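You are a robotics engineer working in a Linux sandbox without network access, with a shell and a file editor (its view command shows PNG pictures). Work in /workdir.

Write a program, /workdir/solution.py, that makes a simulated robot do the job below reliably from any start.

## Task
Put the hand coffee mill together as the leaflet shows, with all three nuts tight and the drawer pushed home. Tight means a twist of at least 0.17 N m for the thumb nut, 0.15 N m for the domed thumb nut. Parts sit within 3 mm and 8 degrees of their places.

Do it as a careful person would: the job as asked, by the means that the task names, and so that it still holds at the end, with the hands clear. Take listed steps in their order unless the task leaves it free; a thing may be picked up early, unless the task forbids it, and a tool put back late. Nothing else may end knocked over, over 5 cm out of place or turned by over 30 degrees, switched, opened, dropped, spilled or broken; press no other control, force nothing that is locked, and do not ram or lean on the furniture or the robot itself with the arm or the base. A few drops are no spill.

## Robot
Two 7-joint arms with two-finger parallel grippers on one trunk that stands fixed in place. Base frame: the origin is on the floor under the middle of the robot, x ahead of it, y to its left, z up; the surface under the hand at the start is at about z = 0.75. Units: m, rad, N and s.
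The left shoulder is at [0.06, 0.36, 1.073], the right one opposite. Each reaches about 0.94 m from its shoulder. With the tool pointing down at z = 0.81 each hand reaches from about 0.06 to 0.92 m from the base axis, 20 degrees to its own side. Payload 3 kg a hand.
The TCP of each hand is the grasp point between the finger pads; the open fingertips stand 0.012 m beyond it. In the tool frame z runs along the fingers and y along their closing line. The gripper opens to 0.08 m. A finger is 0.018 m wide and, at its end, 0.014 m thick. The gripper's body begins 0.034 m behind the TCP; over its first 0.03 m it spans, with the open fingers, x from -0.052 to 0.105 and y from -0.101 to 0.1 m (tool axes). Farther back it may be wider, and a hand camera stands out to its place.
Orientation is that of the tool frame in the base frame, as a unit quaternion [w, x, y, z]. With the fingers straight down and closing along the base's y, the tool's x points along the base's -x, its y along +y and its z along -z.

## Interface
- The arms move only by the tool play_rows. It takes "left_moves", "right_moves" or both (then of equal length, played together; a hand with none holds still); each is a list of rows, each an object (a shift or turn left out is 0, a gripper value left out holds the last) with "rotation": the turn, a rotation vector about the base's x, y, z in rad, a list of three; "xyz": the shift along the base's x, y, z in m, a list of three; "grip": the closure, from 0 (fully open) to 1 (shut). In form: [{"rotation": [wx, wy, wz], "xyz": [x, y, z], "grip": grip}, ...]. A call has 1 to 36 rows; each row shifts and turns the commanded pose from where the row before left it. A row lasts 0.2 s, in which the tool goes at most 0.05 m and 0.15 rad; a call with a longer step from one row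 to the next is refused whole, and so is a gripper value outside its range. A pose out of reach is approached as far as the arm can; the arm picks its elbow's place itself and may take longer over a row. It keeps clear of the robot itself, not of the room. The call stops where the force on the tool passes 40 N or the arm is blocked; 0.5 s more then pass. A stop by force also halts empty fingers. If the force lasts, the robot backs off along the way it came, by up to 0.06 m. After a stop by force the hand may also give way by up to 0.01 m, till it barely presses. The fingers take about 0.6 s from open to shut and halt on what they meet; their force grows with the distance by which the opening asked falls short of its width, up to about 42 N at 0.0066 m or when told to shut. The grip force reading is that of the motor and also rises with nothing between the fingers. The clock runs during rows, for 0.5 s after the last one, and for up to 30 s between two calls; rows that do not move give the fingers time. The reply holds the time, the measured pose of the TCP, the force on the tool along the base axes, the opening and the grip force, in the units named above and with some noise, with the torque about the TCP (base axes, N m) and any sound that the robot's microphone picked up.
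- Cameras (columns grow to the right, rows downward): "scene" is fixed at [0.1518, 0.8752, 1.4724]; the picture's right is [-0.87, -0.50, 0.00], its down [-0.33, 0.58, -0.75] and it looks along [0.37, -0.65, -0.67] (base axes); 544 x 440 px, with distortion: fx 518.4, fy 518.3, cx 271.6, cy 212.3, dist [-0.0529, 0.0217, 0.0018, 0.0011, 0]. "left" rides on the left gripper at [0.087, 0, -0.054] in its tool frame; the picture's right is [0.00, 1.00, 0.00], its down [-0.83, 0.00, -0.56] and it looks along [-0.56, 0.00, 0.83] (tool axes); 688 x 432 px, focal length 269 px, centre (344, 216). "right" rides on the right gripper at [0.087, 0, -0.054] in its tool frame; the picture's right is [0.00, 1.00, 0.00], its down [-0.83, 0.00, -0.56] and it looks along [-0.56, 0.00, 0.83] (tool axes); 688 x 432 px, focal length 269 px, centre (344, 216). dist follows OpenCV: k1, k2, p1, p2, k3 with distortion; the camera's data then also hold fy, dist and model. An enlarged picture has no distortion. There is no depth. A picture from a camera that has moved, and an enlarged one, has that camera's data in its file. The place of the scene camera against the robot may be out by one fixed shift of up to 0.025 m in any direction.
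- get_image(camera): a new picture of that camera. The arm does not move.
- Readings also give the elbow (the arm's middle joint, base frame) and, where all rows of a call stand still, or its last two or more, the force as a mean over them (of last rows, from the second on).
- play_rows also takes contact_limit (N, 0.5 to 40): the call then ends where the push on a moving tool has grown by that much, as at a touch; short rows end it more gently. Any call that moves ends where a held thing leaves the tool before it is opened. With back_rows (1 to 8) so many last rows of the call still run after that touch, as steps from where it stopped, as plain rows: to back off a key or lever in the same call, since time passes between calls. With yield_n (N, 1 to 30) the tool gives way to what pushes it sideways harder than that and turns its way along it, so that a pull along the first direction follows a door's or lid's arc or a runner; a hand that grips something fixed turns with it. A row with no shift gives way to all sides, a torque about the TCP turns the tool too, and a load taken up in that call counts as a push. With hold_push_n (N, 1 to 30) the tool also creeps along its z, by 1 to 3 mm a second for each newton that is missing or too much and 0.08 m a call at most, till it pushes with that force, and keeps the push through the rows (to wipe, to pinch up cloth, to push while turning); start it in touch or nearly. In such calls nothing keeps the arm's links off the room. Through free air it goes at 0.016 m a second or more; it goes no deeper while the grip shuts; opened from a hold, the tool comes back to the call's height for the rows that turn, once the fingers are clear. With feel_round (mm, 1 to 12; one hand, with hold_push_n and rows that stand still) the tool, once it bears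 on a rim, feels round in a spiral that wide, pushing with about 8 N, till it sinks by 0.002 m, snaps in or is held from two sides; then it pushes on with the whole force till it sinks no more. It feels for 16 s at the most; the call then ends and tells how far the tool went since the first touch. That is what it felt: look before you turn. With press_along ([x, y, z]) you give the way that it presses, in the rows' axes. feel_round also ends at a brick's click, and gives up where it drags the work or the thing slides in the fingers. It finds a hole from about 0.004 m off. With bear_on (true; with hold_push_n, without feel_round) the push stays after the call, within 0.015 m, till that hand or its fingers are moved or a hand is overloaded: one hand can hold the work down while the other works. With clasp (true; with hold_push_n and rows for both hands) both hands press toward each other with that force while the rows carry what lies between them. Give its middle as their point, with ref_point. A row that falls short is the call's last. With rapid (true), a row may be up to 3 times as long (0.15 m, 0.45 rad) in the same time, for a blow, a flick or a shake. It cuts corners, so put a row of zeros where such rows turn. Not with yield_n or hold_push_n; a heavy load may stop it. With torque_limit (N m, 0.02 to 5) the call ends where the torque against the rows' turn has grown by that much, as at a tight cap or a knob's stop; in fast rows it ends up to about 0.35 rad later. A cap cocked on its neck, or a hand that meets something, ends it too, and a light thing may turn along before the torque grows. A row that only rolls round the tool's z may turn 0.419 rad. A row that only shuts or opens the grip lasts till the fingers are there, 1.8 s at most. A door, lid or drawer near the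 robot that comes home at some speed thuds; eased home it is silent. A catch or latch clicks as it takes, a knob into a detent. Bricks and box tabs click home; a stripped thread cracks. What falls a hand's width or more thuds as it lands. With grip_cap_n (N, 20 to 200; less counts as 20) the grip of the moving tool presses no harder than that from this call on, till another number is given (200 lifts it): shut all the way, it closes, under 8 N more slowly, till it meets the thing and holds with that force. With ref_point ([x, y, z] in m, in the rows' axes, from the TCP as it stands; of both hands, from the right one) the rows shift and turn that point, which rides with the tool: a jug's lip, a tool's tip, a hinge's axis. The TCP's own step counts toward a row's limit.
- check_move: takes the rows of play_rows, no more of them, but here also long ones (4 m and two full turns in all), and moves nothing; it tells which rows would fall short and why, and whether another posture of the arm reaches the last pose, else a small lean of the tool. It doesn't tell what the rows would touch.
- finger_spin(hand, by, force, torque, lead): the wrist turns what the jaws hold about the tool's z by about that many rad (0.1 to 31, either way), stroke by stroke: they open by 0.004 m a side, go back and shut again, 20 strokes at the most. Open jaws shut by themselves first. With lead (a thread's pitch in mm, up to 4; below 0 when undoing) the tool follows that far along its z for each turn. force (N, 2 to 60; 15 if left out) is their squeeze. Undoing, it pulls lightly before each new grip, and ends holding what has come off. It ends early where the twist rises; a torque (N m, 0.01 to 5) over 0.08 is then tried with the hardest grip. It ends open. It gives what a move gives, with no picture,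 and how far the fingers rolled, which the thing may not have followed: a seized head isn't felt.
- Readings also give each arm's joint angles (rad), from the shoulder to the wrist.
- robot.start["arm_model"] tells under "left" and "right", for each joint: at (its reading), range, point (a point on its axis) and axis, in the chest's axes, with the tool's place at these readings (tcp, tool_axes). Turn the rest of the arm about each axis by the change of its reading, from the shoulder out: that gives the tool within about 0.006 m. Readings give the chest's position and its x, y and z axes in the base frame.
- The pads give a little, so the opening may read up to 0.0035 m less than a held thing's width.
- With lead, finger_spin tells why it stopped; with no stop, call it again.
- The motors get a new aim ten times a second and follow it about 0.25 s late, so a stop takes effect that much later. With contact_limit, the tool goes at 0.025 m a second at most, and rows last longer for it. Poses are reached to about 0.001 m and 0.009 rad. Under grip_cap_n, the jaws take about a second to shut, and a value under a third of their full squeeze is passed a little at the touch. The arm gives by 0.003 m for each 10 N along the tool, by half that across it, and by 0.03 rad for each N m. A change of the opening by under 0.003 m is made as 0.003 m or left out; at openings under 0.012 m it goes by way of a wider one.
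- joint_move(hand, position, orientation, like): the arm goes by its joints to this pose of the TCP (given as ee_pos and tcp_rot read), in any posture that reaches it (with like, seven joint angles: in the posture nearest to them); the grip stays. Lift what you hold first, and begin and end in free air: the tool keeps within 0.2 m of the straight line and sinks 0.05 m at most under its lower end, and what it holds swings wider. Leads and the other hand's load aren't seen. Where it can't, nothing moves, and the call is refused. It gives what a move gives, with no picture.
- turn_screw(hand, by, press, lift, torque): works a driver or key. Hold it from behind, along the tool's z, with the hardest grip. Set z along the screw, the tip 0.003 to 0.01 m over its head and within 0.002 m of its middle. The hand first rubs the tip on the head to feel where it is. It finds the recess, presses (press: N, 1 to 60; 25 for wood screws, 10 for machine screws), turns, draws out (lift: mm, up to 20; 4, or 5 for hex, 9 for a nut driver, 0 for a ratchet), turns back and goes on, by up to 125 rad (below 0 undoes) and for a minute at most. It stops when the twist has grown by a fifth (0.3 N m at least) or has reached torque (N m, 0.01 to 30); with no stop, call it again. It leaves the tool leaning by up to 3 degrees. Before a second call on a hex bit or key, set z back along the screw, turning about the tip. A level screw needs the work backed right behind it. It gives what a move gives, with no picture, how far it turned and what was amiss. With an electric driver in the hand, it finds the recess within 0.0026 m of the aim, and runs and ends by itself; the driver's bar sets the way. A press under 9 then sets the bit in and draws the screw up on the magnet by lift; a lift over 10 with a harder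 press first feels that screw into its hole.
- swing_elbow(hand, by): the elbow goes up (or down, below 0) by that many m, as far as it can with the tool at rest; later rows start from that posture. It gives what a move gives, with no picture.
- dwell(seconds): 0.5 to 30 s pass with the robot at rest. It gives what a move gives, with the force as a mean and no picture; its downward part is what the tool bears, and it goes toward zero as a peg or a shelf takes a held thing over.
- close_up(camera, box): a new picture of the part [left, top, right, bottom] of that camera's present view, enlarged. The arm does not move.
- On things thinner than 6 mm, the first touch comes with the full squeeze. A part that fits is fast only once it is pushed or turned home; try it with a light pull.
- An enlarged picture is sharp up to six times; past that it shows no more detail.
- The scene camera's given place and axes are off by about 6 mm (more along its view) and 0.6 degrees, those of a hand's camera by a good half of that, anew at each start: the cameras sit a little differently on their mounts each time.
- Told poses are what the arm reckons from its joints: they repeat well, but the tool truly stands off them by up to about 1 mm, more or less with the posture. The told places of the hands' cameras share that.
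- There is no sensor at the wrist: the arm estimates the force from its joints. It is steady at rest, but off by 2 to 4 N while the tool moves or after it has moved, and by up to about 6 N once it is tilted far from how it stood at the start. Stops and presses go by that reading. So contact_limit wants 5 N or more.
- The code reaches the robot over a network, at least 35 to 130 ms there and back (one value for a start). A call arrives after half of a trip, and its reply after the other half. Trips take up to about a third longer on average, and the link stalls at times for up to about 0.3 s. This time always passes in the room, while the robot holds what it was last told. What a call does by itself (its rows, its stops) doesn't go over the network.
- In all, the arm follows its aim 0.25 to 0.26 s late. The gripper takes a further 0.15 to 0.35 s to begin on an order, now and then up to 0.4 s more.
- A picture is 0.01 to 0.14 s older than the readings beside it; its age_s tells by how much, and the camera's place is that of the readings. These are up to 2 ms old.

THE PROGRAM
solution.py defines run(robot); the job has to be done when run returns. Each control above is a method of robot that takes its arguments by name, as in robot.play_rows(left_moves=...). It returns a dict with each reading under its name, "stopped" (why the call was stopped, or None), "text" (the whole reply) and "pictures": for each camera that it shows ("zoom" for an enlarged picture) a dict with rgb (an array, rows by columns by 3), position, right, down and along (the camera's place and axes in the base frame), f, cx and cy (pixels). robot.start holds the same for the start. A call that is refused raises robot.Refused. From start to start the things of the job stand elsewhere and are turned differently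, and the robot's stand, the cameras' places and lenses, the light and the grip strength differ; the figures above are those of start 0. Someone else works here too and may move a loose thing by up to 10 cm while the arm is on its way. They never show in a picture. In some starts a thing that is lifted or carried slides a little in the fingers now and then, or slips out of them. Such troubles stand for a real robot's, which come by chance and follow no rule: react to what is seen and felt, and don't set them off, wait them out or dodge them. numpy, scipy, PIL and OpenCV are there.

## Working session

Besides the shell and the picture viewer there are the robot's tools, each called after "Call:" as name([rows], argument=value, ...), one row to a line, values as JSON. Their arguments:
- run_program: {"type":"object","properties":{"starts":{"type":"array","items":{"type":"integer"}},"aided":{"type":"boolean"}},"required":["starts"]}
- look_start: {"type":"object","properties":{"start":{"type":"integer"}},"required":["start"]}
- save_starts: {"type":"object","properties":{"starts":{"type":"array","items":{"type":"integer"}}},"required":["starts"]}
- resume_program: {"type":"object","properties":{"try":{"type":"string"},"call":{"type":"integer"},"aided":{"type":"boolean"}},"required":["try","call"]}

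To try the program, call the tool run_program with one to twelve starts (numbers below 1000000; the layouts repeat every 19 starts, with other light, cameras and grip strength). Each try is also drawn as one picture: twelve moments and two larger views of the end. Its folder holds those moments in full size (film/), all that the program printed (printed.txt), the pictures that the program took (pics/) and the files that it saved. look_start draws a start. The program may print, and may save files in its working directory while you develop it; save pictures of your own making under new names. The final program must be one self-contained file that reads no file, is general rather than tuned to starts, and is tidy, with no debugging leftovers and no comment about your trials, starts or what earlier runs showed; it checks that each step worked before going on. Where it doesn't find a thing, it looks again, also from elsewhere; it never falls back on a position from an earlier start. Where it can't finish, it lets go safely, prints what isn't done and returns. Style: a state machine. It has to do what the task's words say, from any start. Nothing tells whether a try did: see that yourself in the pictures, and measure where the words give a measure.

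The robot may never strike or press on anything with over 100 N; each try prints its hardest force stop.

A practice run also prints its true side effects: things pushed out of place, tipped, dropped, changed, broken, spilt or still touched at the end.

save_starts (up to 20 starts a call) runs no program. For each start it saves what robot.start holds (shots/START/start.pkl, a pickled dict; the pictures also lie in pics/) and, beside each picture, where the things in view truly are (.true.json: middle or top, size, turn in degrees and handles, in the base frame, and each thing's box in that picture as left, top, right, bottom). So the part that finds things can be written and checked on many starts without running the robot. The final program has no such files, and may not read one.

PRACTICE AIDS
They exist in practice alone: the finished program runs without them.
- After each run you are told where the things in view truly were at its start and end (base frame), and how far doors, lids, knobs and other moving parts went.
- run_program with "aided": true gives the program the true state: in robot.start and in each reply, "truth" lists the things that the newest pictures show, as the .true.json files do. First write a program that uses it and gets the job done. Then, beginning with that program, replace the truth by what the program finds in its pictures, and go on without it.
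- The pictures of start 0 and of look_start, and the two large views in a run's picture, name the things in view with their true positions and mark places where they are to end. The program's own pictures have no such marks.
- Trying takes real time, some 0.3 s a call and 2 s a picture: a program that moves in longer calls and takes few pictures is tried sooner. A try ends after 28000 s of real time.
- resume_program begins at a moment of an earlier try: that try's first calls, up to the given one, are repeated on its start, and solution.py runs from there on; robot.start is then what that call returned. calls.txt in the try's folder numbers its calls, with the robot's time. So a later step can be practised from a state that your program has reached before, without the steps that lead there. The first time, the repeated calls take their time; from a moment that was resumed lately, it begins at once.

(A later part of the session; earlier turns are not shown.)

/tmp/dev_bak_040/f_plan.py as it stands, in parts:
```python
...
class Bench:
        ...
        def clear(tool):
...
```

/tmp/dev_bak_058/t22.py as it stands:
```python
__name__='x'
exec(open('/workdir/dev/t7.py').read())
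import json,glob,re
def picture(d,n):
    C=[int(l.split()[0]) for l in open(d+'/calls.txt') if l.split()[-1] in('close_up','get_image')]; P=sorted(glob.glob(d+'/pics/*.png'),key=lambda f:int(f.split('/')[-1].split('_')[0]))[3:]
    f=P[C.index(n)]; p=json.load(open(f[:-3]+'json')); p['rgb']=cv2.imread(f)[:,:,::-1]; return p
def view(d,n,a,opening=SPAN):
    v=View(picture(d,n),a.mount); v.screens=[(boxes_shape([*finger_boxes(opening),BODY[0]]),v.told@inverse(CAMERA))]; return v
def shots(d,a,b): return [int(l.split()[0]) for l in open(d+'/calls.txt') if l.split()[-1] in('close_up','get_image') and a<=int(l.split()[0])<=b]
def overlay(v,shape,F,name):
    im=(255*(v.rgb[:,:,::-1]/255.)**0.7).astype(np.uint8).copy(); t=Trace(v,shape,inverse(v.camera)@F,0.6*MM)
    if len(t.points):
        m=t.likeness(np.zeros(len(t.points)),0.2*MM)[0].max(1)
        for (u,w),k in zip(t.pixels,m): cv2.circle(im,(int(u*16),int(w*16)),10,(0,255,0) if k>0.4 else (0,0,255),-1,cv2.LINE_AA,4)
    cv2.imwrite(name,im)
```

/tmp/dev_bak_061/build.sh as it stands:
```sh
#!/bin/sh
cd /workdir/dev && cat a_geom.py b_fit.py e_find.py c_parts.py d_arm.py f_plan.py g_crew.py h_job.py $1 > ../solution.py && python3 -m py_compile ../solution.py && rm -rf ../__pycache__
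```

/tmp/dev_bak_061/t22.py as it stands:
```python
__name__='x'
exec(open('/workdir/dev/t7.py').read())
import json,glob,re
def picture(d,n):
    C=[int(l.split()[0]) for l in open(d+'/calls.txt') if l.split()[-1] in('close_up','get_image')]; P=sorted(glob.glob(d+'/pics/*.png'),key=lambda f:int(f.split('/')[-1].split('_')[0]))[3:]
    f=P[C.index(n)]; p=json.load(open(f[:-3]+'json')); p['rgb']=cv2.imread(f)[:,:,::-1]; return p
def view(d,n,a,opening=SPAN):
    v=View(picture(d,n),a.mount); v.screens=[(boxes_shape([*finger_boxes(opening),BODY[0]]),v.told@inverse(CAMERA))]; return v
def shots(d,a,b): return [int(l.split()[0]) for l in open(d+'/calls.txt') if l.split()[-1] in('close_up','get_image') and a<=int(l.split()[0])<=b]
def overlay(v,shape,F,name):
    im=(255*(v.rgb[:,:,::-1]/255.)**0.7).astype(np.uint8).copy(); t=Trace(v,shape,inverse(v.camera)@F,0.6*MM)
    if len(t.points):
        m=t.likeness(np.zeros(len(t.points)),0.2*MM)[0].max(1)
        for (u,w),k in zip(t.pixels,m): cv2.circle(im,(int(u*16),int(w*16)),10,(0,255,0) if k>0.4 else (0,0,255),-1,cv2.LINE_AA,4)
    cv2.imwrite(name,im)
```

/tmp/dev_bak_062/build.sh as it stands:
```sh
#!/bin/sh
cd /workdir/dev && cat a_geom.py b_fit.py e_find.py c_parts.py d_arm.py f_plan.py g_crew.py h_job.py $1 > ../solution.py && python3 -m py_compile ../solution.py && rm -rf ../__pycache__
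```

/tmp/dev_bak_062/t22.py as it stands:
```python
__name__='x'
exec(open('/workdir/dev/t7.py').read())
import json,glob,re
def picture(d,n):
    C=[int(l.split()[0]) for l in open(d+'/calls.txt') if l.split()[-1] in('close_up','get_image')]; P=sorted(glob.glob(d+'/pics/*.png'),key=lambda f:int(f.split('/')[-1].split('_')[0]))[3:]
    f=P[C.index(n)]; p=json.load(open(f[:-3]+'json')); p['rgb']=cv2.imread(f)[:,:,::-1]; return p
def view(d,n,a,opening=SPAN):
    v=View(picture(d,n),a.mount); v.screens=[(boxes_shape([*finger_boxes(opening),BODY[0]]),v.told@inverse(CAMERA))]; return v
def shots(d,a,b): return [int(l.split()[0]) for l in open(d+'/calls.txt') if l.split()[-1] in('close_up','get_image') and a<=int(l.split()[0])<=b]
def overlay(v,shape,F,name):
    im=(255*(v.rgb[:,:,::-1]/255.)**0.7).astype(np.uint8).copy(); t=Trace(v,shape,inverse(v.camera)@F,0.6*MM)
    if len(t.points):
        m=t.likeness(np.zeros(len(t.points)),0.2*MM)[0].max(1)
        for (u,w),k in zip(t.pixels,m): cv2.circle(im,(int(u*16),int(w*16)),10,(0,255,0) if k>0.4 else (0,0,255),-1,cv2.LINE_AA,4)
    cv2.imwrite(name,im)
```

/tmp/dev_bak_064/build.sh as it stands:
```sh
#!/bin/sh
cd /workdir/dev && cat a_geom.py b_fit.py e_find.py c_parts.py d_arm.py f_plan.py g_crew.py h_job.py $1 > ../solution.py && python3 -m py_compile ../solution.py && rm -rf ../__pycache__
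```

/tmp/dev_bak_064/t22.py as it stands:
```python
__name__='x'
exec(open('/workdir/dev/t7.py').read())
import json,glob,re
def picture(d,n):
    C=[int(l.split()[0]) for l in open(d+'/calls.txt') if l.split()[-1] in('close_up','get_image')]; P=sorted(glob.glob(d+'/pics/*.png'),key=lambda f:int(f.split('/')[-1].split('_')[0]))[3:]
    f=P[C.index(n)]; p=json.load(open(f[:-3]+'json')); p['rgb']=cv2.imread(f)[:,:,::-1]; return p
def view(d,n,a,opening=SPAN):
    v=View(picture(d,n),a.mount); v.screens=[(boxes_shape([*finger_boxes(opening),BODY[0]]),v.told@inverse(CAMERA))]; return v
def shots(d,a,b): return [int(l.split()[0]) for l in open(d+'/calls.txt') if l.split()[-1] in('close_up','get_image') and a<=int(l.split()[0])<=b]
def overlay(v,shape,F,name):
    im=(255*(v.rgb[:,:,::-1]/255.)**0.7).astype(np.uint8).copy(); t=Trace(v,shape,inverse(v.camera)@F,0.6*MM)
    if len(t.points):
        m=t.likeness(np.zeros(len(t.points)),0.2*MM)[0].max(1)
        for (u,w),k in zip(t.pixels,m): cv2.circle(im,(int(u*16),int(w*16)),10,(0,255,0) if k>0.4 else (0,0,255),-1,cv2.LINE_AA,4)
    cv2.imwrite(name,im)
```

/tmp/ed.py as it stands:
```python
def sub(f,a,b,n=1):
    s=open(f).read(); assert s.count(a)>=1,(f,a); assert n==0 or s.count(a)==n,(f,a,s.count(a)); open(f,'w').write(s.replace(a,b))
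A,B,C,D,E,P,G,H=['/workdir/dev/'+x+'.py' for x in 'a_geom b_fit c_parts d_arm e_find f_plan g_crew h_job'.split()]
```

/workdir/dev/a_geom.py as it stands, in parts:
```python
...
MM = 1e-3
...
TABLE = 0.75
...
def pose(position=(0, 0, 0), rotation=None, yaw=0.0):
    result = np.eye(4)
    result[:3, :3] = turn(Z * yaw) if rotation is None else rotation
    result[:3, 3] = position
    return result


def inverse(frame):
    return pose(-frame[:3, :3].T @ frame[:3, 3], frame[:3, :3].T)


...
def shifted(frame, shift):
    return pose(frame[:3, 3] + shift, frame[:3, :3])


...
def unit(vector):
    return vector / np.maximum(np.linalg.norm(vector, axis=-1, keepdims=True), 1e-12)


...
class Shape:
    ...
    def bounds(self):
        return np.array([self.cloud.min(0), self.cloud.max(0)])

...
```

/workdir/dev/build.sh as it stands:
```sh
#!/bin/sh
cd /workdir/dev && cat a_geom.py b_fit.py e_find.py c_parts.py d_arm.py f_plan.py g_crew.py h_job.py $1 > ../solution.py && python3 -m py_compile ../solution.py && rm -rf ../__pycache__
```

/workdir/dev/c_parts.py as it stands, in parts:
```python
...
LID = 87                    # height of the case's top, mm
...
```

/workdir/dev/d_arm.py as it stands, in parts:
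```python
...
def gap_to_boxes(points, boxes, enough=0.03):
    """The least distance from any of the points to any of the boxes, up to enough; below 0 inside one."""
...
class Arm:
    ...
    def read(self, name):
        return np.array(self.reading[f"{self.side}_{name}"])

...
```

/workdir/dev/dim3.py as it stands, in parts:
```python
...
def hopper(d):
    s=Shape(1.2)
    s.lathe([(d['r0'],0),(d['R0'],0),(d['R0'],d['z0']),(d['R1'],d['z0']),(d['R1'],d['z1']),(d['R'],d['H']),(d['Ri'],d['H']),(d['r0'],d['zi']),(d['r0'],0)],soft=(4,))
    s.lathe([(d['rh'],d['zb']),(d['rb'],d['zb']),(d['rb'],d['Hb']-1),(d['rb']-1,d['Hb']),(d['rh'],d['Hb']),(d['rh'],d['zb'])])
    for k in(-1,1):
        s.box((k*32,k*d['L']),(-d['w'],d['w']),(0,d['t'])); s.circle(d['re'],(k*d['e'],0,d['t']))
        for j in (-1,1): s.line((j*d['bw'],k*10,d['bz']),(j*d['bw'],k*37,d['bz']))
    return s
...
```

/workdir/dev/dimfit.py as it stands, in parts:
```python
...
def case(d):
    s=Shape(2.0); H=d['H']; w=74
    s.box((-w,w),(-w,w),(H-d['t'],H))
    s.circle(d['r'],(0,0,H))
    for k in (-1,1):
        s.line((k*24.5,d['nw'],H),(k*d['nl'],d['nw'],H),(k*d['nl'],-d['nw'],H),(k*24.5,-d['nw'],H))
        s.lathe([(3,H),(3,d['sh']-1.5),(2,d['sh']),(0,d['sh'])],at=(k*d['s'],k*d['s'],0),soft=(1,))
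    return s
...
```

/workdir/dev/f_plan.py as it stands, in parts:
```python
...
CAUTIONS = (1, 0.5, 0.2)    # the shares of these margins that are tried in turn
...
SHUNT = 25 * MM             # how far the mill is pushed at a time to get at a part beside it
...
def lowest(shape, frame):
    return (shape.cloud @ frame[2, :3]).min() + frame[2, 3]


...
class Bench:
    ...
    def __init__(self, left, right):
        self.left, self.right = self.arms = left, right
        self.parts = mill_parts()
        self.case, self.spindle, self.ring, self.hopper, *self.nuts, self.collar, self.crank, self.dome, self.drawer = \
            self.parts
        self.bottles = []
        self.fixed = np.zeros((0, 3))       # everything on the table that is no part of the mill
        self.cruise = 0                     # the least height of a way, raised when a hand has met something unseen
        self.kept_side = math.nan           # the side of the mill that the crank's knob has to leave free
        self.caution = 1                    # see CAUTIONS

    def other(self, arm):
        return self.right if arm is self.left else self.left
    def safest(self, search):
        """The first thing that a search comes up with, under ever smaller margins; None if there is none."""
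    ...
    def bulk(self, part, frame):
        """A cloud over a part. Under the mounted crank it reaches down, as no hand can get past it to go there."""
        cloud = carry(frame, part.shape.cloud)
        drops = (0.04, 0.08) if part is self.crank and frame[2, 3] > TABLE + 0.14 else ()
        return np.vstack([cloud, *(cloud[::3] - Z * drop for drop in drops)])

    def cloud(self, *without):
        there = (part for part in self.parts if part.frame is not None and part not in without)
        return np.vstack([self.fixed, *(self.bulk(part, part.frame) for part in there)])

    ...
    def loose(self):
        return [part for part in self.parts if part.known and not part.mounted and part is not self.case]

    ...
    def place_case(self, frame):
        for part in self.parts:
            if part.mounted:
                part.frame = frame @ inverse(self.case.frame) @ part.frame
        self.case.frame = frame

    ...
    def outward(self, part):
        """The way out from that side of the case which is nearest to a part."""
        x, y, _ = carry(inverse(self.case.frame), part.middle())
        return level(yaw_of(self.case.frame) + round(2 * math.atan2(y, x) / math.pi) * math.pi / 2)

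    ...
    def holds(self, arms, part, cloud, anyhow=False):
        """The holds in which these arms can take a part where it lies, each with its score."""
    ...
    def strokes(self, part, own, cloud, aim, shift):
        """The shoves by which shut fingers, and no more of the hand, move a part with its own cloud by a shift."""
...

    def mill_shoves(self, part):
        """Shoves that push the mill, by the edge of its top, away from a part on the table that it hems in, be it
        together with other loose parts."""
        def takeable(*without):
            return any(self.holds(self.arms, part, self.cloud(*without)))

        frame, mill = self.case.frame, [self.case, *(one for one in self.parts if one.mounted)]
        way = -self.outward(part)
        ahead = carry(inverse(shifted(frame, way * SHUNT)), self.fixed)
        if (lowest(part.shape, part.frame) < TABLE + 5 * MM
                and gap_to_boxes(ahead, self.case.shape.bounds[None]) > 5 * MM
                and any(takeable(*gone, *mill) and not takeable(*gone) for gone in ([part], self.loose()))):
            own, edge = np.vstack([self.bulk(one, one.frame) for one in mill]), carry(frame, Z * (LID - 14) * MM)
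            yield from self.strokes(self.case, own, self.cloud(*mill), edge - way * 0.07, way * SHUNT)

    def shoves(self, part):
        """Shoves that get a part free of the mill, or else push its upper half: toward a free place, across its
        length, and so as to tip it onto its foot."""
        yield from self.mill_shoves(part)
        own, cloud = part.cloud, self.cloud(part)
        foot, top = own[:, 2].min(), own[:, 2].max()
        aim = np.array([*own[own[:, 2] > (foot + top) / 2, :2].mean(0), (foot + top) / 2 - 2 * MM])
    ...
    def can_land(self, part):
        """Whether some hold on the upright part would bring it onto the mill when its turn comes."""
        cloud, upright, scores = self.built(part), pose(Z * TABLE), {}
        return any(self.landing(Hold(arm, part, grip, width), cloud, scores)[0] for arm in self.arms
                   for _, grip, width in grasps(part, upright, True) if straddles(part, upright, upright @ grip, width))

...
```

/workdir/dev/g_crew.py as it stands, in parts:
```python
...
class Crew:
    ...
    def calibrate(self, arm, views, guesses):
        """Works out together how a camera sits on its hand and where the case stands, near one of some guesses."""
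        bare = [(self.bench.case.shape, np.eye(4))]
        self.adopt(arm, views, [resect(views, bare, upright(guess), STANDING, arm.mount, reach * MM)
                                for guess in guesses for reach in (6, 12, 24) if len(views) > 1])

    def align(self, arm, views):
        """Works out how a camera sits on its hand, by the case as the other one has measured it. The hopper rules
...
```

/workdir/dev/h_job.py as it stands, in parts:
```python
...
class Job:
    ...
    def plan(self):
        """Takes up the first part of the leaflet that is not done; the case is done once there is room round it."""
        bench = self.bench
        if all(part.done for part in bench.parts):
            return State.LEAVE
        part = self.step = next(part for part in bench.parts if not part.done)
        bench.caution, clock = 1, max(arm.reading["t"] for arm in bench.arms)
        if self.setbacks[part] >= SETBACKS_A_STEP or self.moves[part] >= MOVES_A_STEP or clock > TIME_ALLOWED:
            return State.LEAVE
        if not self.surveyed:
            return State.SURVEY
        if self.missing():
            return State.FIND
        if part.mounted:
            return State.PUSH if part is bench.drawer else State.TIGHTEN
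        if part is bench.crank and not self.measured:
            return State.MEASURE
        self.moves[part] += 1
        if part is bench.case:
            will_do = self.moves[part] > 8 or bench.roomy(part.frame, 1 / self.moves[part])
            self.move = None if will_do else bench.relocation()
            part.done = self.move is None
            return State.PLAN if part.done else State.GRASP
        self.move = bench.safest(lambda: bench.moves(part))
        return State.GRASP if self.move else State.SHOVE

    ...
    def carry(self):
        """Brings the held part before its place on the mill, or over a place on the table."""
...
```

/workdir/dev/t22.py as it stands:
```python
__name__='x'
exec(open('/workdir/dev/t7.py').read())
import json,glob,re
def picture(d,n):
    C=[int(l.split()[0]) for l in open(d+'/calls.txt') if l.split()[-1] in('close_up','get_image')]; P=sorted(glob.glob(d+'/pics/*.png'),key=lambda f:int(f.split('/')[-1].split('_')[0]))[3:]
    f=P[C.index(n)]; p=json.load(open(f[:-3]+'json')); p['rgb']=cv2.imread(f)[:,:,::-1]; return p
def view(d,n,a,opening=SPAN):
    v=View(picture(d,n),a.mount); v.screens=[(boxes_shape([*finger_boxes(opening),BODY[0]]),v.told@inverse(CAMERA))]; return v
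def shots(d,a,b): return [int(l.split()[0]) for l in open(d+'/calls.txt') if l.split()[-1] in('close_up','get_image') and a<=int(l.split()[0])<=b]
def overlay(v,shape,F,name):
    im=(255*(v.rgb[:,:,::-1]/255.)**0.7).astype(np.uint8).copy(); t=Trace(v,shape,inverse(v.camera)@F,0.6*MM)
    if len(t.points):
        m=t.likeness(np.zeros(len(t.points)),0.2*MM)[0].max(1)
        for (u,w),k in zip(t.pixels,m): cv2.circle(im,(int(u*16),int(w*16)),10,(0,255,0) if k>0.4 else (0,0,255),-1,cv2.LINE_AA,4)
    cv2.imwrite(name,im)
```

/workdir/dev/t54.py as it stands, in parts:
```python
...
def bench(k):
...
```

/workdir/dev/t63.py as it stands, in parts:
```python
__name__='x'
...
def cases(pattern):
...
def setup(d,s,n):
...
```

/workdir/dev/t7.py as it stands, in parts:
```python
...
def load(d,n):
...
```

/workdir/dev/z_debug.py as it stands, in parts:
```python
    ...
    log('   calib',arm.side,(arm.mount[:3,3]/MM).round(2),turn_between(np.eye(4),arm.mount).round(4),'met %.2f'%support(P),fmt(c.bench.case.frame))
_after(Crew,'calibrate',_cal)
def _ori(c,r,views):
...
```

```bash
cd /workdir; sed -i "s/_after(Crew,'calibrate',_cal)/_after(Crew,'adopt',_cal)/" dev/z_debug.py
cat > /tmp/e2.py <<'EOF'
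exec(open('/tmp/ed.py').read())
sub(P,'''        self.caution = 1                    # see CAUTIONS
''','''        self.caution = 1                    # see CAUTIONS
        self.berth = None                   # the frame at which the case was found to be workable
''')
sub(P,'''    def mill_shoves(self, part):
        """Shoves that push the mill, by the edge of its top, away from a part on the table that it hems in, be it
        together with other loose parts."""
        def takeable(*without):
            return any(self.holds(self.arms, part, self.cloud(*without)))

        frame, mill = self.case.frame, [self.case, *(one for one in self.parts if one.mounted)]
        way = -self.outward(part)
        ahead = carry(inverse(shifted(frame, way * SHUNT)), self.fixed)
        if (lowest(part.shape, part.frame) < TABLE + 5 * MM
                and gap_to_boxes(ahead, self.case.shape.bounds[None]) > 5 * MM
                and any(takeable(*gone, *mill) and not takeable(*gone) for gone in ([part], self.loose()))):
            own, edge = np.vstack([self.bulk(one, one.frame) for one in mill]), carry(frame, Z * (LID - 14) * MM)
            yield from self.strokes(self.case, own, self.cloud(*mill), edge - way * 0.07, way * SHUNT)
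''','''    def mill_shoves(self, part):
        """Shoves that push the mill by the edge of its top: back toward its berth, if it has strayed to where no hand
        can fit a part, or away from a part on the table that it hems in, be it together with other loose parts."""
        def takeable(*without):
            return any(self.holds(self.arms, part, self.cloud(*without)))

        def pushes(way):
            ahead = carry(inverse(shifted(frame, way * SHUNT)), self.fixed)
            if gap_to_boxes(ahead, self.case.shape.bounds[None]) > 5 * MM:
                own, edge = np.vstack([self.bulk(one, one.frame) for one in mill]), carry(frame, Z * (LID - 14) * MM)
                yield from self.strokes(self.case, own, self.cloud(*mill), edge - way * 0.07, way * SHUNT)

        frame, mill = self.case.frame, [self.case, *(one for one in self.parts if one.mounted)]
        back, sides = (self.berth - frame)[:3, 3], [side * axis for axis in frame[:3, :2].T for side in (1, -1)]
        if np.linalg.norm(back) > SHUNT / 2 and not self.can_land(part):
            for way in (way for way in sorted(sides, key=lambda way: -way @ back) if way @ back > SHUNT / 3):
                yield from pushes(way)
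        if (lowest(part.shape, part.frame) < TABLE + 5 * MM
                and any(takeable(*gone, *mill) and not takeable(*gone) for gone in ([part], self.loose()))):
            yield from pushes(-self.outward(part))
''')
sub(H,'''            part.done = self.move is None
''','''            part.done, bench.berth = self.move is None, part.frame
''')
EOF
python3 /tmp/e2.py; sed -n 284,400p dev/f_plan.py; cat dev/t7.py; ls runs/064_225 runs/065_225 | head -60
```

```text
            if scores[key] is not None and (best[0] is None or scores[key] > best[0]):
                best = scores[key], entry
        return best

    def direct(self, arm, part, frame, scores, any_will_do=False):
        """The best move that takes a part from a frame straight onto the mill, if there is one."""
        cloud, best = self.cloud(part), (-math.inf, None)
        for cost, grip, width in grasps(part, frame, True):
            if 2 * (AMPLE_ROOM + 6 * MM) - cost <= best[0] or (any_will_do and best[1]):
                break
            hold = Hold(arm, part, grip, width)
            there, entry = self.landing(hold, cloud, scores)
            here = None if there is None else self.taking(hold, frame, cloud)
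            if here is not None:
                swing = abs(wrap(heading_of(entry @ grip) - heading_of(frame @ grip)))
                best = max(best, (here + there - cost - 0.3 * MM * swing, Move(hold, entry, True)), key=lambda e: e[0])
        return best[1]

    def free_spots(self, near, cloud):
        """A few places on the table, well apart, with much room about them and not far from a point."""
        grid = np.array(list(product(np.arange(0.38, 0.72, 0.02), np.arange(-0.1, 0.66, 0.02))))
        gaps = cKDTree(cloud[:, :2]).query(grid)[0]
        spots = []
        for i in np.argsort(0.12 * np.linalg.norm(grid - near[:2], axis=1) - np.minimum(gaps, 0.16)):
            if len(spots) < 4 and all(np.linalg.norm(grid[i] - spot) > 0.09 for spot in spots):
                spots.append(grid[i])
        return spots

    @staticmethod
    def lay_down(hold):
        """The lean at which a held part is best put on the table, and how it then comes to lie at heading 0."""
        shape, up, best = hold.part.shape, hold.grip[2, :3], (math.inf, None, None)
        for lean in (math.atan2(up[0], -up[2]), *np.arange(-0.59, 1.2, 0.07)):
            tool = stance((0, 0, 0), 0, lean)
            frame = tool @ inverse(hold.grip)
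            drop = max(lowest(shape, frame) - underside(tool), 0)
            lying = toppled(shape, frame[:3, :3], Y) if drop < 12 * MM and abs(lean) < 1.2 else None
            if lying is not None:
                tilt = math.acos(np.clip(abs(lying[2, 2]) if hold.part.reversible else lying[2, 2], -1, 1))
                fall = angle_between(frame, lying)
                cost = tilt + 0.4 * fall + 3 * max(fall - 0.7, 0) + drop / (20 * MM) + 0.6 * max(abs(lean) - 0.9, 0)
                best = min(best, (cost, lean, lying), key=lambda entry: entry[0])
        return best

    def set_downs(self, hold, spots, cloud, heading):
        """Places on the table for a held part, as (its pose when let go, its pose at rest)."""
        _, lean, lying = self.lay_down(hold)
        shape = hold.part.shape
        for spot, swing in product(spots if lean is not None else (), sorted(np.arange(-6, 6) * math.pi / 6, key=abs)):
            poses = []
            for frame in (stance((0, 0, 0), 0, lean) @ inverse(hold.grip), pose(rotation=lying)):
                frame = pose(yaw=heading + swing) @ frame
                poses.append(shifted(frame, [*spot - hold.part.middle(frame)[:2], TABLE - lowest(shape, frame)]))
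            poses[0] = shifted(poses[0], Z * max(TABLE - underside(poses[0] @ hold.grip), 0))
            tool = poses[0] @ hold.grip
            if (gap_to_boxes(carry(inverse(poses[0]), cloud), shape.bounds[None]) > AMPLE_ROOM
                    and self.ease(hold.arm, [tool, shifted(tool, Z * HOVER)], hold.width + TO_LET_GO, cloud)):
                yield poses

    def staged(self, arm, part, suits):
        """A move that puts a part on the table in a pose that suits a test, and as upright as it can."""
        cloud = self.cloud(part)
        holds = sorted(self.holds([arm], part, cloud), key=lambda entry: 0.15 * self.lay_down(entry[0])[0] - entry[1])
        spots = self.free_spots(part.middle(), cloud)
        for hold, _ in holds[:6]:
            for goal, lying in islice(self.set_downs(hold, spots, cloud, heading_of(part.frame @ hold.grip)), 16):
                if suits(lying):
                    return Move(hold, goal, False)
        return None

    def rights(self, hold):
        """Whether a part can be put down from a hold a good deal more upright than it lies."""
        lying = self.lay_down(hold)[2]
        return lying is not None and tilt_of(lying) < tilt_of(hold.part.frame) - 0.5

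    def aside(self, part, *spared):
        """A move that takes a loose part to a free place, away from the spared clouds too."""
        cloud = self.cloud(part)
        spots = self.free_spots(part.middle(), np.vstack([self.cloud(), *spared]))
        for hold, _ in sorted(self.holds(self.arms, part, cloud, True), key=lambda entry: -entry[1]):
            for goal, _ in self.set_downs(hold, spots, np.vstack([cloud, *spared]), heading_of(part.frame @ hold.grip)):
                return Move(hold, goal, False)
        return None

    def built(self, part):
        """A cloud over the fixed things and over the mill as it will stand when a part's turn comes."""
        frame, earlier = self.case.frame, self.parts[1:self.parts.index(part)]
        near = self.fixed[np.linalg.norm(self.fixed - frame[:3, 3], axis=1) < 0.7]
        places = [(one, frame @ one.entry) for one in earlier]
        if part is self.dome:
            places += [(self.crank, frame @ self.crank.entry @ pose(yaw=k * math.pi / 4)) for k in range(1, 8)]
        return np.vstack([near, self.case.cloud, *(self.bulk(*place) for place in places)])

    def barred(self, part, stage):
        """Whether the mill, built up to a stage, keeps both hands from a part where it lies."""
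        return (apart(part.frame, self.case.frame) < 0.3 and not any(self.holds(self.arms, part, self.built(stage)))
                and any(self.holds(self.arms, part, self.fixed)))

    def onward(self, part):
        """A move that fits a part, or else one that lays it down in a better way; None if there is none."""
        def nearer(lying):
            return (tilt_of(lying) < tilt_of(part.frame) - 0.5
                    or any(self.direct(arm, part, lying, scores, True) for arm in self.arms))

        def rightable(lying):
            return any(self.taking(hold, lying, cloud) for hold in righting)

        cloud, scores = self.cloud(part), {}
        move = (first(self.direct(arm, part, part.frame, scores) for arm in self.arms)
                or first(self.staged(arm, part, nearer) for arm in self.arms))
        if move is None and tilt_of(part.frame) > 0.5:
            holds = (Hold(arm, part, *grasp[1:]) for arm in self.arms for grasp in grasps(part, part.frame, False))
            righting = [hold for hold in holds if self.rights(hold)]
            move = first(self.staged(arm, part, rightable) for arm in self.arms)
        return move

    def hindrances(self, part):
exec(open('/workdir/dev/off.py').read())
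class R:
    def __init__(s,d): s.start=pickle.load(open(d+'/start.pk','rb'))
def load(d,n):
    r=R(d); c=Crew(r); b=c.bench; s=pickle.load(open(f'{d}/st{n:03d}.pk','rb')); b.fixed=s['fixed']
    for p,v in zip(b.parts,s['parts']): p.frame,p.known,p.mounted,p.done,p.spoilt=v
    for a,v in zip(b.arms,s['arms']): a.mount,a.calibrated,a.reading=v
    return c,b
if __name__=='__main__':
    c,b=load('runs/018_start39',18); a=b.left
    print(a.limits.round(2), a.joints, fmt(a.tool), fmt(b.right.tool))
    for place,h,l in STATIONS:
        for st in (0*X,.07*X,.07*Y):
            t=stance((0,0,0),h,l); t=shifted(t,place-(t@CAMERA)[:3,3]+st)
            w=carry(t,-.207*Z); j=a.solve(t)
            print(place,st,'%.3f'%np.linalg.norm(w-a.pivots[0]),None if j is None else j.round(2))ls: cannot access 'runs/064_225': No such file or directory
ls: cannot access 'runs/065_225': No such file or directory
```

```bash
cd /workdir; cat > /tmp/q5.py <<'EOF'
exec(open('/workdir/dev/t63.py').read())
import time
allc=[x for pat in ('runs/06[0-5]_*','runs/05[6-9]_*') for x in cases(pat)]
print(len(allc))
_r=resect; M=[]
def resect(*a):
    r=_r(*a); M.append(r[0]); return r
for d,s,n,l in allc[::-1][int(sys.argv[1])::2]:
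    c,b,V=setup(d,s,n); M.clear(); t=time.process_time(); f0=b.case.frame
    try: c.align(b.right,V); r='ok'
    except Setback as e: r='SETBACK'
    print(d[5:],len(V),'hop' if b.hopper.mounted else '---',r,'%.2f %.2f'%(max(M[:7]),M[-1]),(b.right.mount[:3,3]/MM).round(1),((b.case.frame-f0)[:3,3]/MM).round(1),'%.1fs'%(time.process_time()-t),'|',' '.join(l.split()[4:8]),flush=True)
EOF
(OMP_NUM_THREADS=1 timeout 100 python3 /tmp/q5.py 0 > /tmp/q5_0.txt 2>&1 &) ; OMP_NUM_THREADS=1 timeout 100 python3 /tmp/q5.py 1 > /tmp/q5_1.txt 2>&1; cat /tmp/q5_0.txt /tmp/q5_1.txt
```

```text
46
059_start194 4 hop ok 0.60 0.67 [-2.   0.4 -1.9] [-0.4 -1.  -0.6] 4.0s | [-2.89 0.9 -1.94] [
059_start192 4 hop ok 0.55 0.70 [-2.6 -3.7 -2.4] [ 0.9 -1.1  0.4] 3.9s | [-2.15 -3.26 -2.55] [
059_start189 4 hop ok 0.57 0.50 [ 1.2 -0.8  1.6] [ 0.5 -1.4 -0.4] 4.1s | [ 2.52 -0.75 0.76]
059_start186 4 hop ok 0.63 0.72 [-1.4  4.4 -4.3] [ 0.2 -0.1 -0.7] 3.8s | [-0.53 4.19 -3.97] [
059_start184 4 hop ok 0.60 0.74 [ 0.8  2.1 -1. ] [0.9 0.1 0.3] 4.0s | [ 0.88 2.18 -0.95]
058_start182 4 hop ok 0.47 0.73 [-3.7 -0.1 -9.1] [0.  0.2 0. ] 3.7s | [-2.62 0.22 -9.06] [0.0015
058_start178 4 hop ok 0.54 0.74 [1.7 1.2 3.1] [0.2 0.  0.4] 4.2s | [1.47 1.17 3.16] [
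058_start175 4 hop ok 0.59 0.64 [ 0.7 -0.1 -2.2] [-0.1 -0.2 -0.3] 4.0s | [ 0.22 0.28 -2.37]
058_start173 4 hop ok 0.62 0.64 [-0.4 -0.3  0.3] [-0.   1.1  1. ] 4.2s | [-0.28 1.49 0.36] [-0.003
057_start170 4 hop ok 0.59 0.61 [ 0.3 -3.9 -1. ] [ 0.  -0.2  0.3] 4.2s | [ 1.24 -3.88 -0.8
057_start168 4 hop ok 0.55 0.65 [-0.7  3.4  3.7] [ 0.5 -0.1  0.3] 4.6s | [-0.39 3.29 3.77] [
057_start166 4 hop ok 0.54 0.63 [-0.4  2.4 -7.7] [ 0.1 -0.5  0.3] 4.0s | [-1.17 2.51 -7.72] [
057_start164 4 hop ok 0.51 0.52 [-3.9 -2.3  8.3] [ 1.4 -0.9  0. ] 4.6s | [-3.62 -1.71 7.92] [
057_start162 4 hop ok 0.58 0.68 [ 1.6  1.2 -2.5] [-0.1  0.1  0.1] 4.1s | [ 1.23 1.49 -2.71]
056_start156 4 hop ok 0.64 0.68 [ 1.6  5.  10.1] [ 0.1  0.4 -0.1] 4.7s | [ 1.51 4.88 10.1
056_start154 4 hop ok 0.61 0.65 [-1.8 -0.4 -5.4] [ 1.5 -0.4 -0.2] 4.2s | [-2.39 -0.7 -5.12] [0.0011
056_start151 4 hop ok 0.68 0.68 [ 0.7 -4.2 -7.7] [0.3 0.4 0.5] 4.2s | [-0.42 -4. -7.63] [0.0024
056_start149 4 hop ok 0.58 0.61 [-0.6 -0.8  2. ] [ 0.5 -0.7  0. ] 4.6s | [-0.21 -0.96 2.05] [
065_start226 4 hop ok 0.64 0.67 [ 0.9 -3.9 -6.6] [ 0.   0.3 -0.3] 4.3s | [ 5.83 -2.05 -6.15]
062_start212 4 hop ok 0.65 0.69 [-2.9  2.6  0.3] [ 1.1  0.1 -0.3] 4.3s | [-1.87 2.72 0.45] [0.0019
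062_start210 4 hop ok 0.54 0.51 [0.9 5.1 3.8] [-0.2 -0.2  1. ] 4.0s | [-0.99 4.41 2.91] [-0.0004
062_start208 4 hop ok 0.60 0.67 [-1.1  2.8 -9.1] [ 0.6 -0.6 -0.7] 3.7s | [ 0.63 3.74 -8.79]
46
059_start193 4 hop ok 0.64 0.64 [ 3.3 -4.1  1.8] [ 0.6 -0.1 -0.4] 4.1s | [ 1.24 -2.82 2.93]
059_start190 4 hop ok 0.57 0.68 [-3.2  0.6  7.1] [0.5 0.3 0.4] 4.0s | [-3.23 -0.02 7.17] [-0.0007
059_start188 4 hop ok 0.64 0.64 [ 0.1 -1.8 -3. ] [ 0.1 -0.   0.7] 4.2s | [-1.06 -1.29 -3.16] [
059_start185 4 --- ok 0.51 0.51 [-2.4 -5.3 -0.3] [ 0.2 -0.8  0.8] 1.7s | [-2.91 -4.62 -0.42] [-0.0062
058_start183 4 hop ok 0.60 0.67 [2.2 2.2 1.1] [-0.8  0.5 -0.5] 4.2s | [2.23 1.99 1.18] [
058_start181 4 hop ok 0.55 0.62 [-2.4 -3.3  2.2] [-0.8 -0.4  0.6] 4.4s | [-1.26 -3.21 2.15] [0.0066
058_start176 4 hop ok 0.58 0.62 [3.1 3.6 2.2] [ 0.5 -0.1  0.7] 3.9s | [2.37 3.7 2.2 ]
058_start174 4 hop ok 0.60 0.66 [ 4.5 -0.9 -2.2] [0.  0.5 0.1] 4.2s | [ 2.92 -0.38 -2.29]
057_start171 4 hop ok 0.59 0.67 [ 3.4 -1.8 -5.1] [ 1.4 -0.5 -0.6] 3.9s | [ 3.14 -2.02 -4.7
057_start169 4 hop ok 0.57 0.60 [-1.3  3.2  2.4] [0.2 0.6 0.2] 4.6s | [-2.62 3.28 2.89] [
057_start167 4 hop ok 0.53 0.70 [-1.2 -0.9  1.3] [-0.3  0.7 -0.3] 4.4s | [-0.36 -0.94 1.27] [-0.0013
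057_start165 4 hop ok 0.48 0.57 [-0.3  2.8 -1.3] [0.8 0.3 1.1] 4.2s | [-0.85 3.52 -1.66] [0.0043
057_start163 4 hop ok 0.64 0.75 [-2.8  2.5  4.9] [-0.4 -0.1 -0.3] 4.3s | [-4.49 2.31 5.02] [
056_start159 4 hop ok 0.59 0.64 [ 1.3  4.5 -7.8] [-0.4  0.7  0.2] 4.0s | [ 1.61 4.67 -7.62]
056_start155 4 hop ok 0.61 0.68 [1.5 2.3 5. ] [ 0.6 -0.5  0.3] 4.7s | [1.55 2.23 5.01] [-0.0028
056_start152 4 hop ok 0.56 0.76 [-1.6  4.1 -3.7] [0.  1.4 0.2] 4.0s | [-1.66 4.68 -3.71] [-0.0071
056_start150 4 hop ok 0.55 0.51 [ 2.3 -1.  -2.4] [-0.1  0.   0. ] 4.4s | [ 0.68 -0.69 -2.48]
056_start148 4 hop ok 0.70 0.73 [-1.6 -3.8  0.9] [-0.   0.3  0.5] 4.5s | [-2.07 -2.96 0.54] [-0.0035
065_start225 4 hop ok 0.65 0.65 [-0.1  1.   2.6] [0.3 0.  0.1] 4.5s | [-0.73 0.99 2.66] [-0.0024
062_start211 4 hop ok 0.69 0.77 [5.1 1.4 2. ] [-0.2 -0.5  0.3] 4.2s | [4.19 1.54 1.66] [-0.0005
062_start209 4 hop ok 0.51 0.63 [-1.6  3.1 -5.7] [0.8 0.2 0.3] 3.9s | [-1.25 3.26 -5.68] [0.0012
062_start198 4 --- ok 0.62 0.62 [-1.3 -1.3 -1.9] [-0.3 -0.4 -0.6] 1.6s | [-0.98 -1.22 -1.96] [-0.0048
061_start187 4 hop ok 0.62 0.83 [ 6.   0.2 -2.7] [-0.   0.   0.2] 3.5s | [0.39 0.87 5.52] [
```

```bash
cd /workdir; grep -n "calib right" runs/061_start187/log.txt runs/059_start187/log.txt | cut -c1-200; ls runs/064_start225 runs/065_start225 | tr '\n' ' ' | cut -c1-1500; echo; cat runs/064_start225/printed.txt | head -30; grep -n "PLAN drawer\|calib right" runs/065_start225/log.txt | head; cat runs/064_start225/*.json 2>/dev/null | head -c 1500; cat dev/off.py
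```

```text
runs/061_start187/log.txt:44: 691.3 c365    calib right [0.39 0.87 5.52] [ 0.0021  0.0002 -0.0004] met 0.60 [613.8 303.1 750.0] y-167.4 t0.0
runs/064_start225: calls.txt film film.png pics printed.txt solution.py  runs/065_start225: calls.txt d000_case0.jpg d001_case0.jpg d002_case0.jpg d003_case0.jpg d004_spindle0.jpg d005_spindle0.jpg d006_spindle0.jpg d007_case0.jpg d008_spindle0.jpg d009_case0.jpg d010_case0.jpg d011_spindle0.jpg d012_ring0.jpg d013_ring0.jpg d014_ring0.jpg d015_case0.jpg d016_square0.jpg d017_ring0.jpg d018_case0.jpg d019_case0.jpg d020_ring0.jpg d021_hopper0.jpg d022_hopper0.jpg d023_hopper0.jpg d024_case0.jpg d025_square0.jpg d026_hopper0.jpg d027_case0.jpg d028_square0.jpg d029_hopper0.jpg d030_case0.jpg d031_case0.jpg d032_hopper0.jpg d033_first0.jpg d034_first0.jpg d035_ex0.jpg d035_ex1.jpg d036_ex0.jpg d036_ex1.jpg d037_first0.jpg d038_first0.jpg d039_ex0.jpg d039_ex1.jpg d040_ex0.jpg d040_ex1.jpg d041_first0.jpg d042_first0.jpg d043_first0.jpg d044_case0.jpg d045_case0.jpg d046_first0.jpg d047_case0.jpg d048_first0.jpg d049_case0.jpg d050_first0.jpg d051_case0.jpg d052_first0.jpg d053_case0.jpg d054_first0.jpg d055_case0.jpg d056_first0.jpg d057_case0.jpg d058_first0.jpg d059_case0.jpg d060_first0.jpg d061_case0.jpg d062_first0.jpg d063_case0.jpg d064_first0.jpg d065_case0.jpg d066_first0.jpg d067_case0.jpg d068_first0.jpg d069_case0.jpg d070_first0.jpg d071_second0.jpg d072_second0.jpg d073_second0.jpg d074_case0.jpg d075_case0.jpg d076_second0.jpg d077_case0.jpg d078_second0.jpg d079_case0.jpg d080_second0.jpg d081_case0.jpg d082_second0.jpg d083_case0.jpg d084_second0.jpg d085_case0

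domed nut: the part slipped out of the fingers
drawer: the case is not where it was seen
drawer: the drawer does not go home
drawer: no hand could take it as it lay
drawer: no hand could take it as it lay
drawer: no hand could take it as it lay
drawer: no hand could take it as it lay
drawer: no hand could take it as it lay
drawer: no hand could take it as it lay
drawer: no hand could take it as it lay
drawer: no hand could take it as it lay
drawer: no hand could take it as it lay
drawer: no hand could take it as it lay
drawer: no hand could take it as it lay
drawer: no hand could take it as it lay
Not done: drawer.
350:1083.5 c615    calib right [-0.73  0.99  2.66] [-0.0024  0.0001  0.0004] met 0.62 [650.9 303.5 750.0] y-12.4 t0.0
369:1121.6 c651 PLAN drawer
378:1144.0 c663 PLAN drawer
import sys,time,pickle; sys.path.insert(0,'/workdir/dev'); import sv,lay
for f in 'a_geom b_fit e_find c_parts d_arm f_plan g_crew h_job'.split(): exec(compile(open(f'/workdir/dev/{f}.py').read(),f,'exec'))
NM={'mill case':'case','burr spindle':'spindle','ring burr':'ring','hopper':'hopper','thumb nut':'nut','thrust collar':'collar','crank':'crank','domed thumb nut':'dome','grounds drawer':'drawer'}
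def tp(t): n=NM[t['name']]; return pose(t['centre'][:2]+[TABLE],yaw=math.radians(t['yaw']))@pose({'crank':(-.0438,0,0),'drawer':(0,-.0447,0)}.get(n,(0,0,0)))
def fmt(T): return '[%.1f %.1f %.1f] yaw %.1f tilt %.2f'%(*(T[:3,3]/MM),math.degrees(yaw_of(T)),math.degrees(tilt_of(T)))
class R0:
    def __init__(s,k): s.start=pickle.load(open(f'/workdir/shots/{k}/start.pkl','rb'))
def bench(k):
    r=R0(k); b=Bench(Arm(r,'left'),Arm(r,'right')); T=lay.truth(k); nuts=list(b.nuts); fx=[]
    for t in T:
        n=NM.get(t['name'])
        if n:
            p=(nuts.pop(0) if nuts else b.case) if n=="nut" else getattr(b,n)
            if not p.known: p.frame=tp(t); p.known=True
        elif 'syrup' in t['name']:
            fx.append(carry(pose(t['centre'][:2]+[TABLE],yaw=math.radians(t['yaw'])),Shape(2).box((-25,25),(-25,25),(0,105)).box((-10,10),(-10,10),(105,132)).cloud))
            if 'vanilla' in t['name']: sh=np.array(t['centre'])-(.628,-.165,.816)
    L=([np.array(t['centre']) for t in T if 'leaflet' in t['name']]+[np.array((.91,.33,0))])[0]-sh
    for y0,y1,x0 in((L[1]-.21,L[1]+.21,L[0]-.0965),(-.6,-.185,.82)):
        fx.append(np.array([(x0+s*.12,y,TABLE+s*.265) for s in np.arange(0,1,.02) for y in np.arange(y0,y1,.006)])+sh)
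    fx.append(carry(pose(np.array((.72,.41,.75))+sh),Shape(2).lathe([(0,0),(22,0),(22,15),(0,15)]).cloud))
    b.fixed=np.vstack(fx); return b
def desc(m,fr):
    if m is None: return None
    t=fr@m.hold.grip; g=m.goal@m.hold.grip
    return '%s %s h%.1f>%.1f lean %.2f %s'%(m.hold.arm.side[0],m.hold.part.name[:6],heading_of(t),heading_of(g),math.atan2(t[2,0],-t[2,2]),'fit' if m.fitting else 'to '+fmt(m.goal))
```

```bash
cd /workdir; ls runs/065_start225/st*.pk | tail -5; cat > /tmp/q6.py <<'EOF'
exec(open('/workdir/dev/t63.py').read())
import time
d='runs/065_start225'; n=sorted(int(f[-6:-3]) for f in glob.glob(d+'/st[0-9]*.pk')); n=[k for k in n if k<615][-1]
for dist,yaw in ((0.045,0),(0.045,0.15),(0.045,-0.15),(0.07,0))[int(sys.argv[1])::2]:
    c,b=load(d,n); b.berth=b.case.frame; p=b.drawer
    b.place_case(shifted(b.case.frame,-b.way(p)*dist)@pose(yaw=yaw))
    for k in range(4):
        t=time.process_time(); b.caution=1; land=b.can_land(p)
        print(dist,yaw,fmt(b.case.frame),'can_land',land,end=' ')
        if land: print(); break
        s=b.safest(lambda:b.shoves(p))
        print(s and (s.arm.side,s.part.name,((s.end-s.start)[:3,3]/MM).round()),b.caution,'%.1fs'%(time.process_time()-t),flush=True)
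        if not s or s.part is not b.case: break
        b.place_case(shifted(b.case.frame,unit((s.end-s.start)[:3,3])*SHUNT))
EOF
(OMP_NUM_THREADS=1 timeout 60 python3 /tmp/q6.py 0 > /tmp/q6_0.txt 2>&1 &) ; OMP_NUM_THREADS=1 timeout 60 python3 /tmp/q6.py 1 > /tmp/q6_1.txt 2>&1; sleep 2; cat /tmp/q6_0.txt /tmp/q6_1.txt
```

```text
runs/065_start225/st494.pk
runs/065_start225/st605.pk
runs/065_start225/st651.pk
runs/065_start225/st663.pk
runs/065_start225/start.pk
0.045 0 [660.4 347.5 749.9] yaw -12.6 tilt 0.03 can_land False ('left', 'case', array([ -7., -29.,  -0.])) 1 0.4s
0.045 0 [655.0 323.1 749.9] yaw -12.6 tilt 0.03 can_land True 
0.045 -0.15 [660.4 347.5 749.9] yaw -21.2 tilt 0.03 can_land True 
0.045 0.15 [660.4 347.5 749.9] yaw -4.0 tilt 0.03 can_land False ('left', 'case', array([ -2., -30.,  -0.])) 1 0.4s
0.045 0.15 [658.7 322.5 749.9] yaw -4.0 tilt 0.03 can_land False ('left', 'case', array([ -2., -30.,  -0.])) 1 0.4s
0.045 0.15 [656.9 297.6 749.9] yaw -4.0 tilt 0.03 can_land True 
0.07 0 [665.8 371.9 749.9] yaw -12.6 tilt 0.03 can_land False ('left', 'case', array([ -7., -29.,  -0.])) 1 0.4s
0.07 0 [660.4 347.5 749.9] yaw -12.6 tilt 0.03 can_land False ('left', 'case', array([ -7., -29.,  -0.])) 1 0.4s
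0.07 0 [655.0 323.1 749.9] yaw -12.6 tilt 0.03 can_land True 
```

```bash
cd /workdir; sh dev/build.sh; awk 'length>120{print FILENAME": "FNR}' solution.py; wc -l solution.py; grep -n "pickle\|open(\|log(" solution.py | head; python3 -m pyflakes solution.py 2>&1 | head; diff /tmp/solution_final_064.py solution.py; cp solution.py /tmp/solution_final_066.py; rm -rf /tmp/dev_bak_066; cp -r dev /tmp/dev_bak_066
```

```text
2945 solution.py
350:        red, green, blue = np.log((255 * np.median(self.sample(self.project(points)), 0) ** 2 + 3) / white)
python3.13: No module named pyflakes
1417a1418
>         self.berth = None                   # the frame at which the case was found to be workable
1723,1724c1724,1725
<         """Shoves that push the mill, by the edge of its top, away from a part on the table that it hems in, be it
<         together with other loose parts."""
---
>         """Shoves that push the mill by the edge of its top: back toward its berth, if it has strayed to where no hand
>         can fit a part, or away from a part on the table that it hems in, be it together with other loose parts."""
1727a1729,1734
>         def pushes(way):
>             ahead = carry(inverse(shifted(frame, way * SHUNT)), self.fixed)
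>             if gap_to_boxes(ahead, self.case.shape.bounds[None]) > 5 * MM:
>                 own, edge = np.vstack([self.bulk(one, one.frame) for one in mill]), carry(frame, Z * (LID - 14) * MM)
>                 yield from self.strokes(self.case, own, self.cloud(*mill), edge - way * 0.07, way * SHUNT)
> 
1729,1730c1736,1739
<         way = -self.outward(part)
<         ahead = carry(inverse(shifted(frame, way * SHUNT)), self.fixed)
---
>         back, sides = (self.berth - frame)[:3, 3], [side * axis for axis in frame[:3, :2].T for side in (1, -1)]
>         if np.linalg.norm(back) > SHUNT / 2 and not self.can_land(part):
>             for way in (way for way in sorted(sides, key=lambda way: -way @ back) if way @ back > SHUNT / 3):
>                 yield from pushes(way)
1732d1740
<                 and gap_to_boxes(ahead, self.case.shape.bounds[None]) > 5 * MM
1734,1735c1742
<             own, edge = np.vstack([self.bulk(one, one.frame) for one in mill]), carry(frame, Z * (LID - 14) * MM)
<             yield from self.strokes(self.case, own, self.cloud(*mill), edge - way * 0.07, way * SHUNT)
---
>             yield from pushes(-self.outward(part))
1943a1951,1952
> STANDING = (0.01, 0.01, 0.0005, 0.001, 0.001, 0.05)
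> MEASURED = (0.0003, 0.0003, 0.0003, 0.001, 0.001, 0.002)
1975a1985,1995
> def resect(views, things, guess, leeway, mount, reach):
>     """Fits the case's frame and a camera's mount together to views of some shapes with poses in the case's axes.
>     Gives the share of the edges that are met, the frame and the mount."""
>     def place(numbers):
>         frame, seat = nudged(guess, numbers[:6]), nudged(mount, numbers[6:])
>         return [(view, shape, inverse(view.told @ seat) @ frame @ within) for view in views for shape, within in things]
> 
>     numbers, met = adjust(place, np.zeros(12), (*leeway, *MOUNT), reach)
>     return met, nudged(guess, numbers[:6]), nudged(mount, numbers[6:])
> 
> 
2059c2079
<             self.calibrate(arm, self.circle_case(arm), [self.bench.case.frame])
---
>             self.align(arm, self.circle_case(arm))
2105,2110c2125,2138
<         case = self.bench.case
< 
<         def fit(guess, reach):
<             def place(numbers):
<                 frame, mount = nudged(guess, numbers[:6]), nudged(arm.mount, numbers[6:])
<                 return [(view, case.shape, inverse(view.told @ mount) @ frame) for view in views]
---
>         bare = [(self.bench.case.shape, np.eye(4))]
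>         self.adopt(arm, views, [resect(views, bare, upright(guess), STANDING, arm.mount, reach * MM)
>                                 for guess in guesses for reach in (6, 12, 24) if len(views) > 1])
> 
>     def align(self, arm, views):
>         """Works out how a camera sits on its hand, by the case as the other one has measured it. The hopper rules
>         out false matches of the case's many straight edges, but its own place is too vague for the fine fit."""
>         case, hopper = self.bench.case, self.bench.hopper
>         things = [(case.shape, np.eye(4)), (self.opening, np.eye(4))]
>         above = [(hopper.shape, inverse(case.frame) @ hopper.frame)] if hopper.mounted else []
>         rough = ranked(resect(views, things + above, upright(case.frame), MEASURED, pose(step * 6 * MM), 8 * MM)[::2]
>                        for step in (0 * X, X, Y, Z, -X, -Y, -Z) if len(views) > 1)
>         self.adopt(arm, views, [resect(views, things, upright(case.frame), MEASURED, mount, 3 * MM)
>                                 for met, mount in rough[:1] if met > (FAINT + SEEN) / 2])
2112,2115c2140,2142
<             numbers, met = adjust(place, np.zeros(12), (0.01, 0.01, 0.0005, 0.001, 0.001, 0.05, *MOUNT), reach)
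<             return met, nudged(guess, numbers[:6]), nudged(arm.mount, numbers[6:])
< 
<         fits = [fit(upright(guess), reach * MM) for guess in guesses for reach in (6, 12, 24) if len(views) > 1]
---
>     def adopt(self, arm, views, fits):
>         """Takes the best of some fits of the case's frame and a camera's mount, if it is good enough."""
>         case = self.bench.case
2530c2557
<             part.done = self.move is None
---
>             part.done, bench.berth = self.move is None, part.frame
```

```bash
cd /workdir; cat > /tmp/q7.py <<'EOF'
exec(open('/workdir/dev/t63.py').read())
for d,s,n,l in list(cases('runs/062_*'))[:3]:
    c,b,V=setup(d,s,n); c.calibrate(b.right,V,[b.case.frame]); print((b.right.mount[:3,3]/MM).round(2),l)
    c,b,V=setup(d,s,n); b.place_case(shifted(b.case.frame,np.array([.008,.005,0])))
    try: c.align(b.right,V); print('  moved 9mm ->',(b.right.mount[:3,3]/MM).round(2),fmt(b.case.frame))
    except Setback as e: print('  moved 9mm ->',e)
    c,b,V=setup(d,s,n); b.place_case(shifted(b.case.frame,np.array([.002,.002,0])))
    try: c.align(b.right,V); print('  moved 3mm ->',(b.right.mount[:3,3]/MM).round(2),fmt(b.case.frame))
    except Setback as e: print('  moved 3mm ->',e)
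try: c.align(b.right,[])
except Setback as e: print('no views',e)
EOF
OMP_NUM_THREADS=1 timeout 100 python3 /tmp/q7.py
```

```text
[-2.5   0.81  2.58]  589.5 c323    calib right [-2.5   0.81  2.58] [ 0.0021 -0.0012  0.0003] met 0.64 [637.1 304.5 750.0] y-46.3 t0.0
  moved 9mm -> the case is not to be seen
  moved 3mm -> [-2.68  0.47  2.87] [637.6 304.7 750.0] yaw -46.3 tilt 0.08
[-0.98 -1.22 -1.96]  185.6 c71    calib right [-0.98 -1.22 -1.96] [-0.0048  0.0021  0.0038] met 0.62 [652.5 279.3 750.0] y-174.9 t0.0
  moved 9mm -> the case is not to be seen
  moved 3mm -> [ 1.37  0.2  -0.14] [654.7 281.8 750.0] yaw -174.9 tilt 0.04
[ 0.63  3.74 -8.79]  690.2 c393    calib right [ 0.63  3.74 -8.79] [0.0051 0.0006 0.0001] met 0.68 [721.4 162.6 749.9] y-166.9 t0.0
  moved 9mm -> the case is not to be seen
  moved 3mm -> [  0.72   3.78 -12.89] [722.0 165.2 750.0] yaw -166.5 tilt 0.03
no views the case is not to be seen
```

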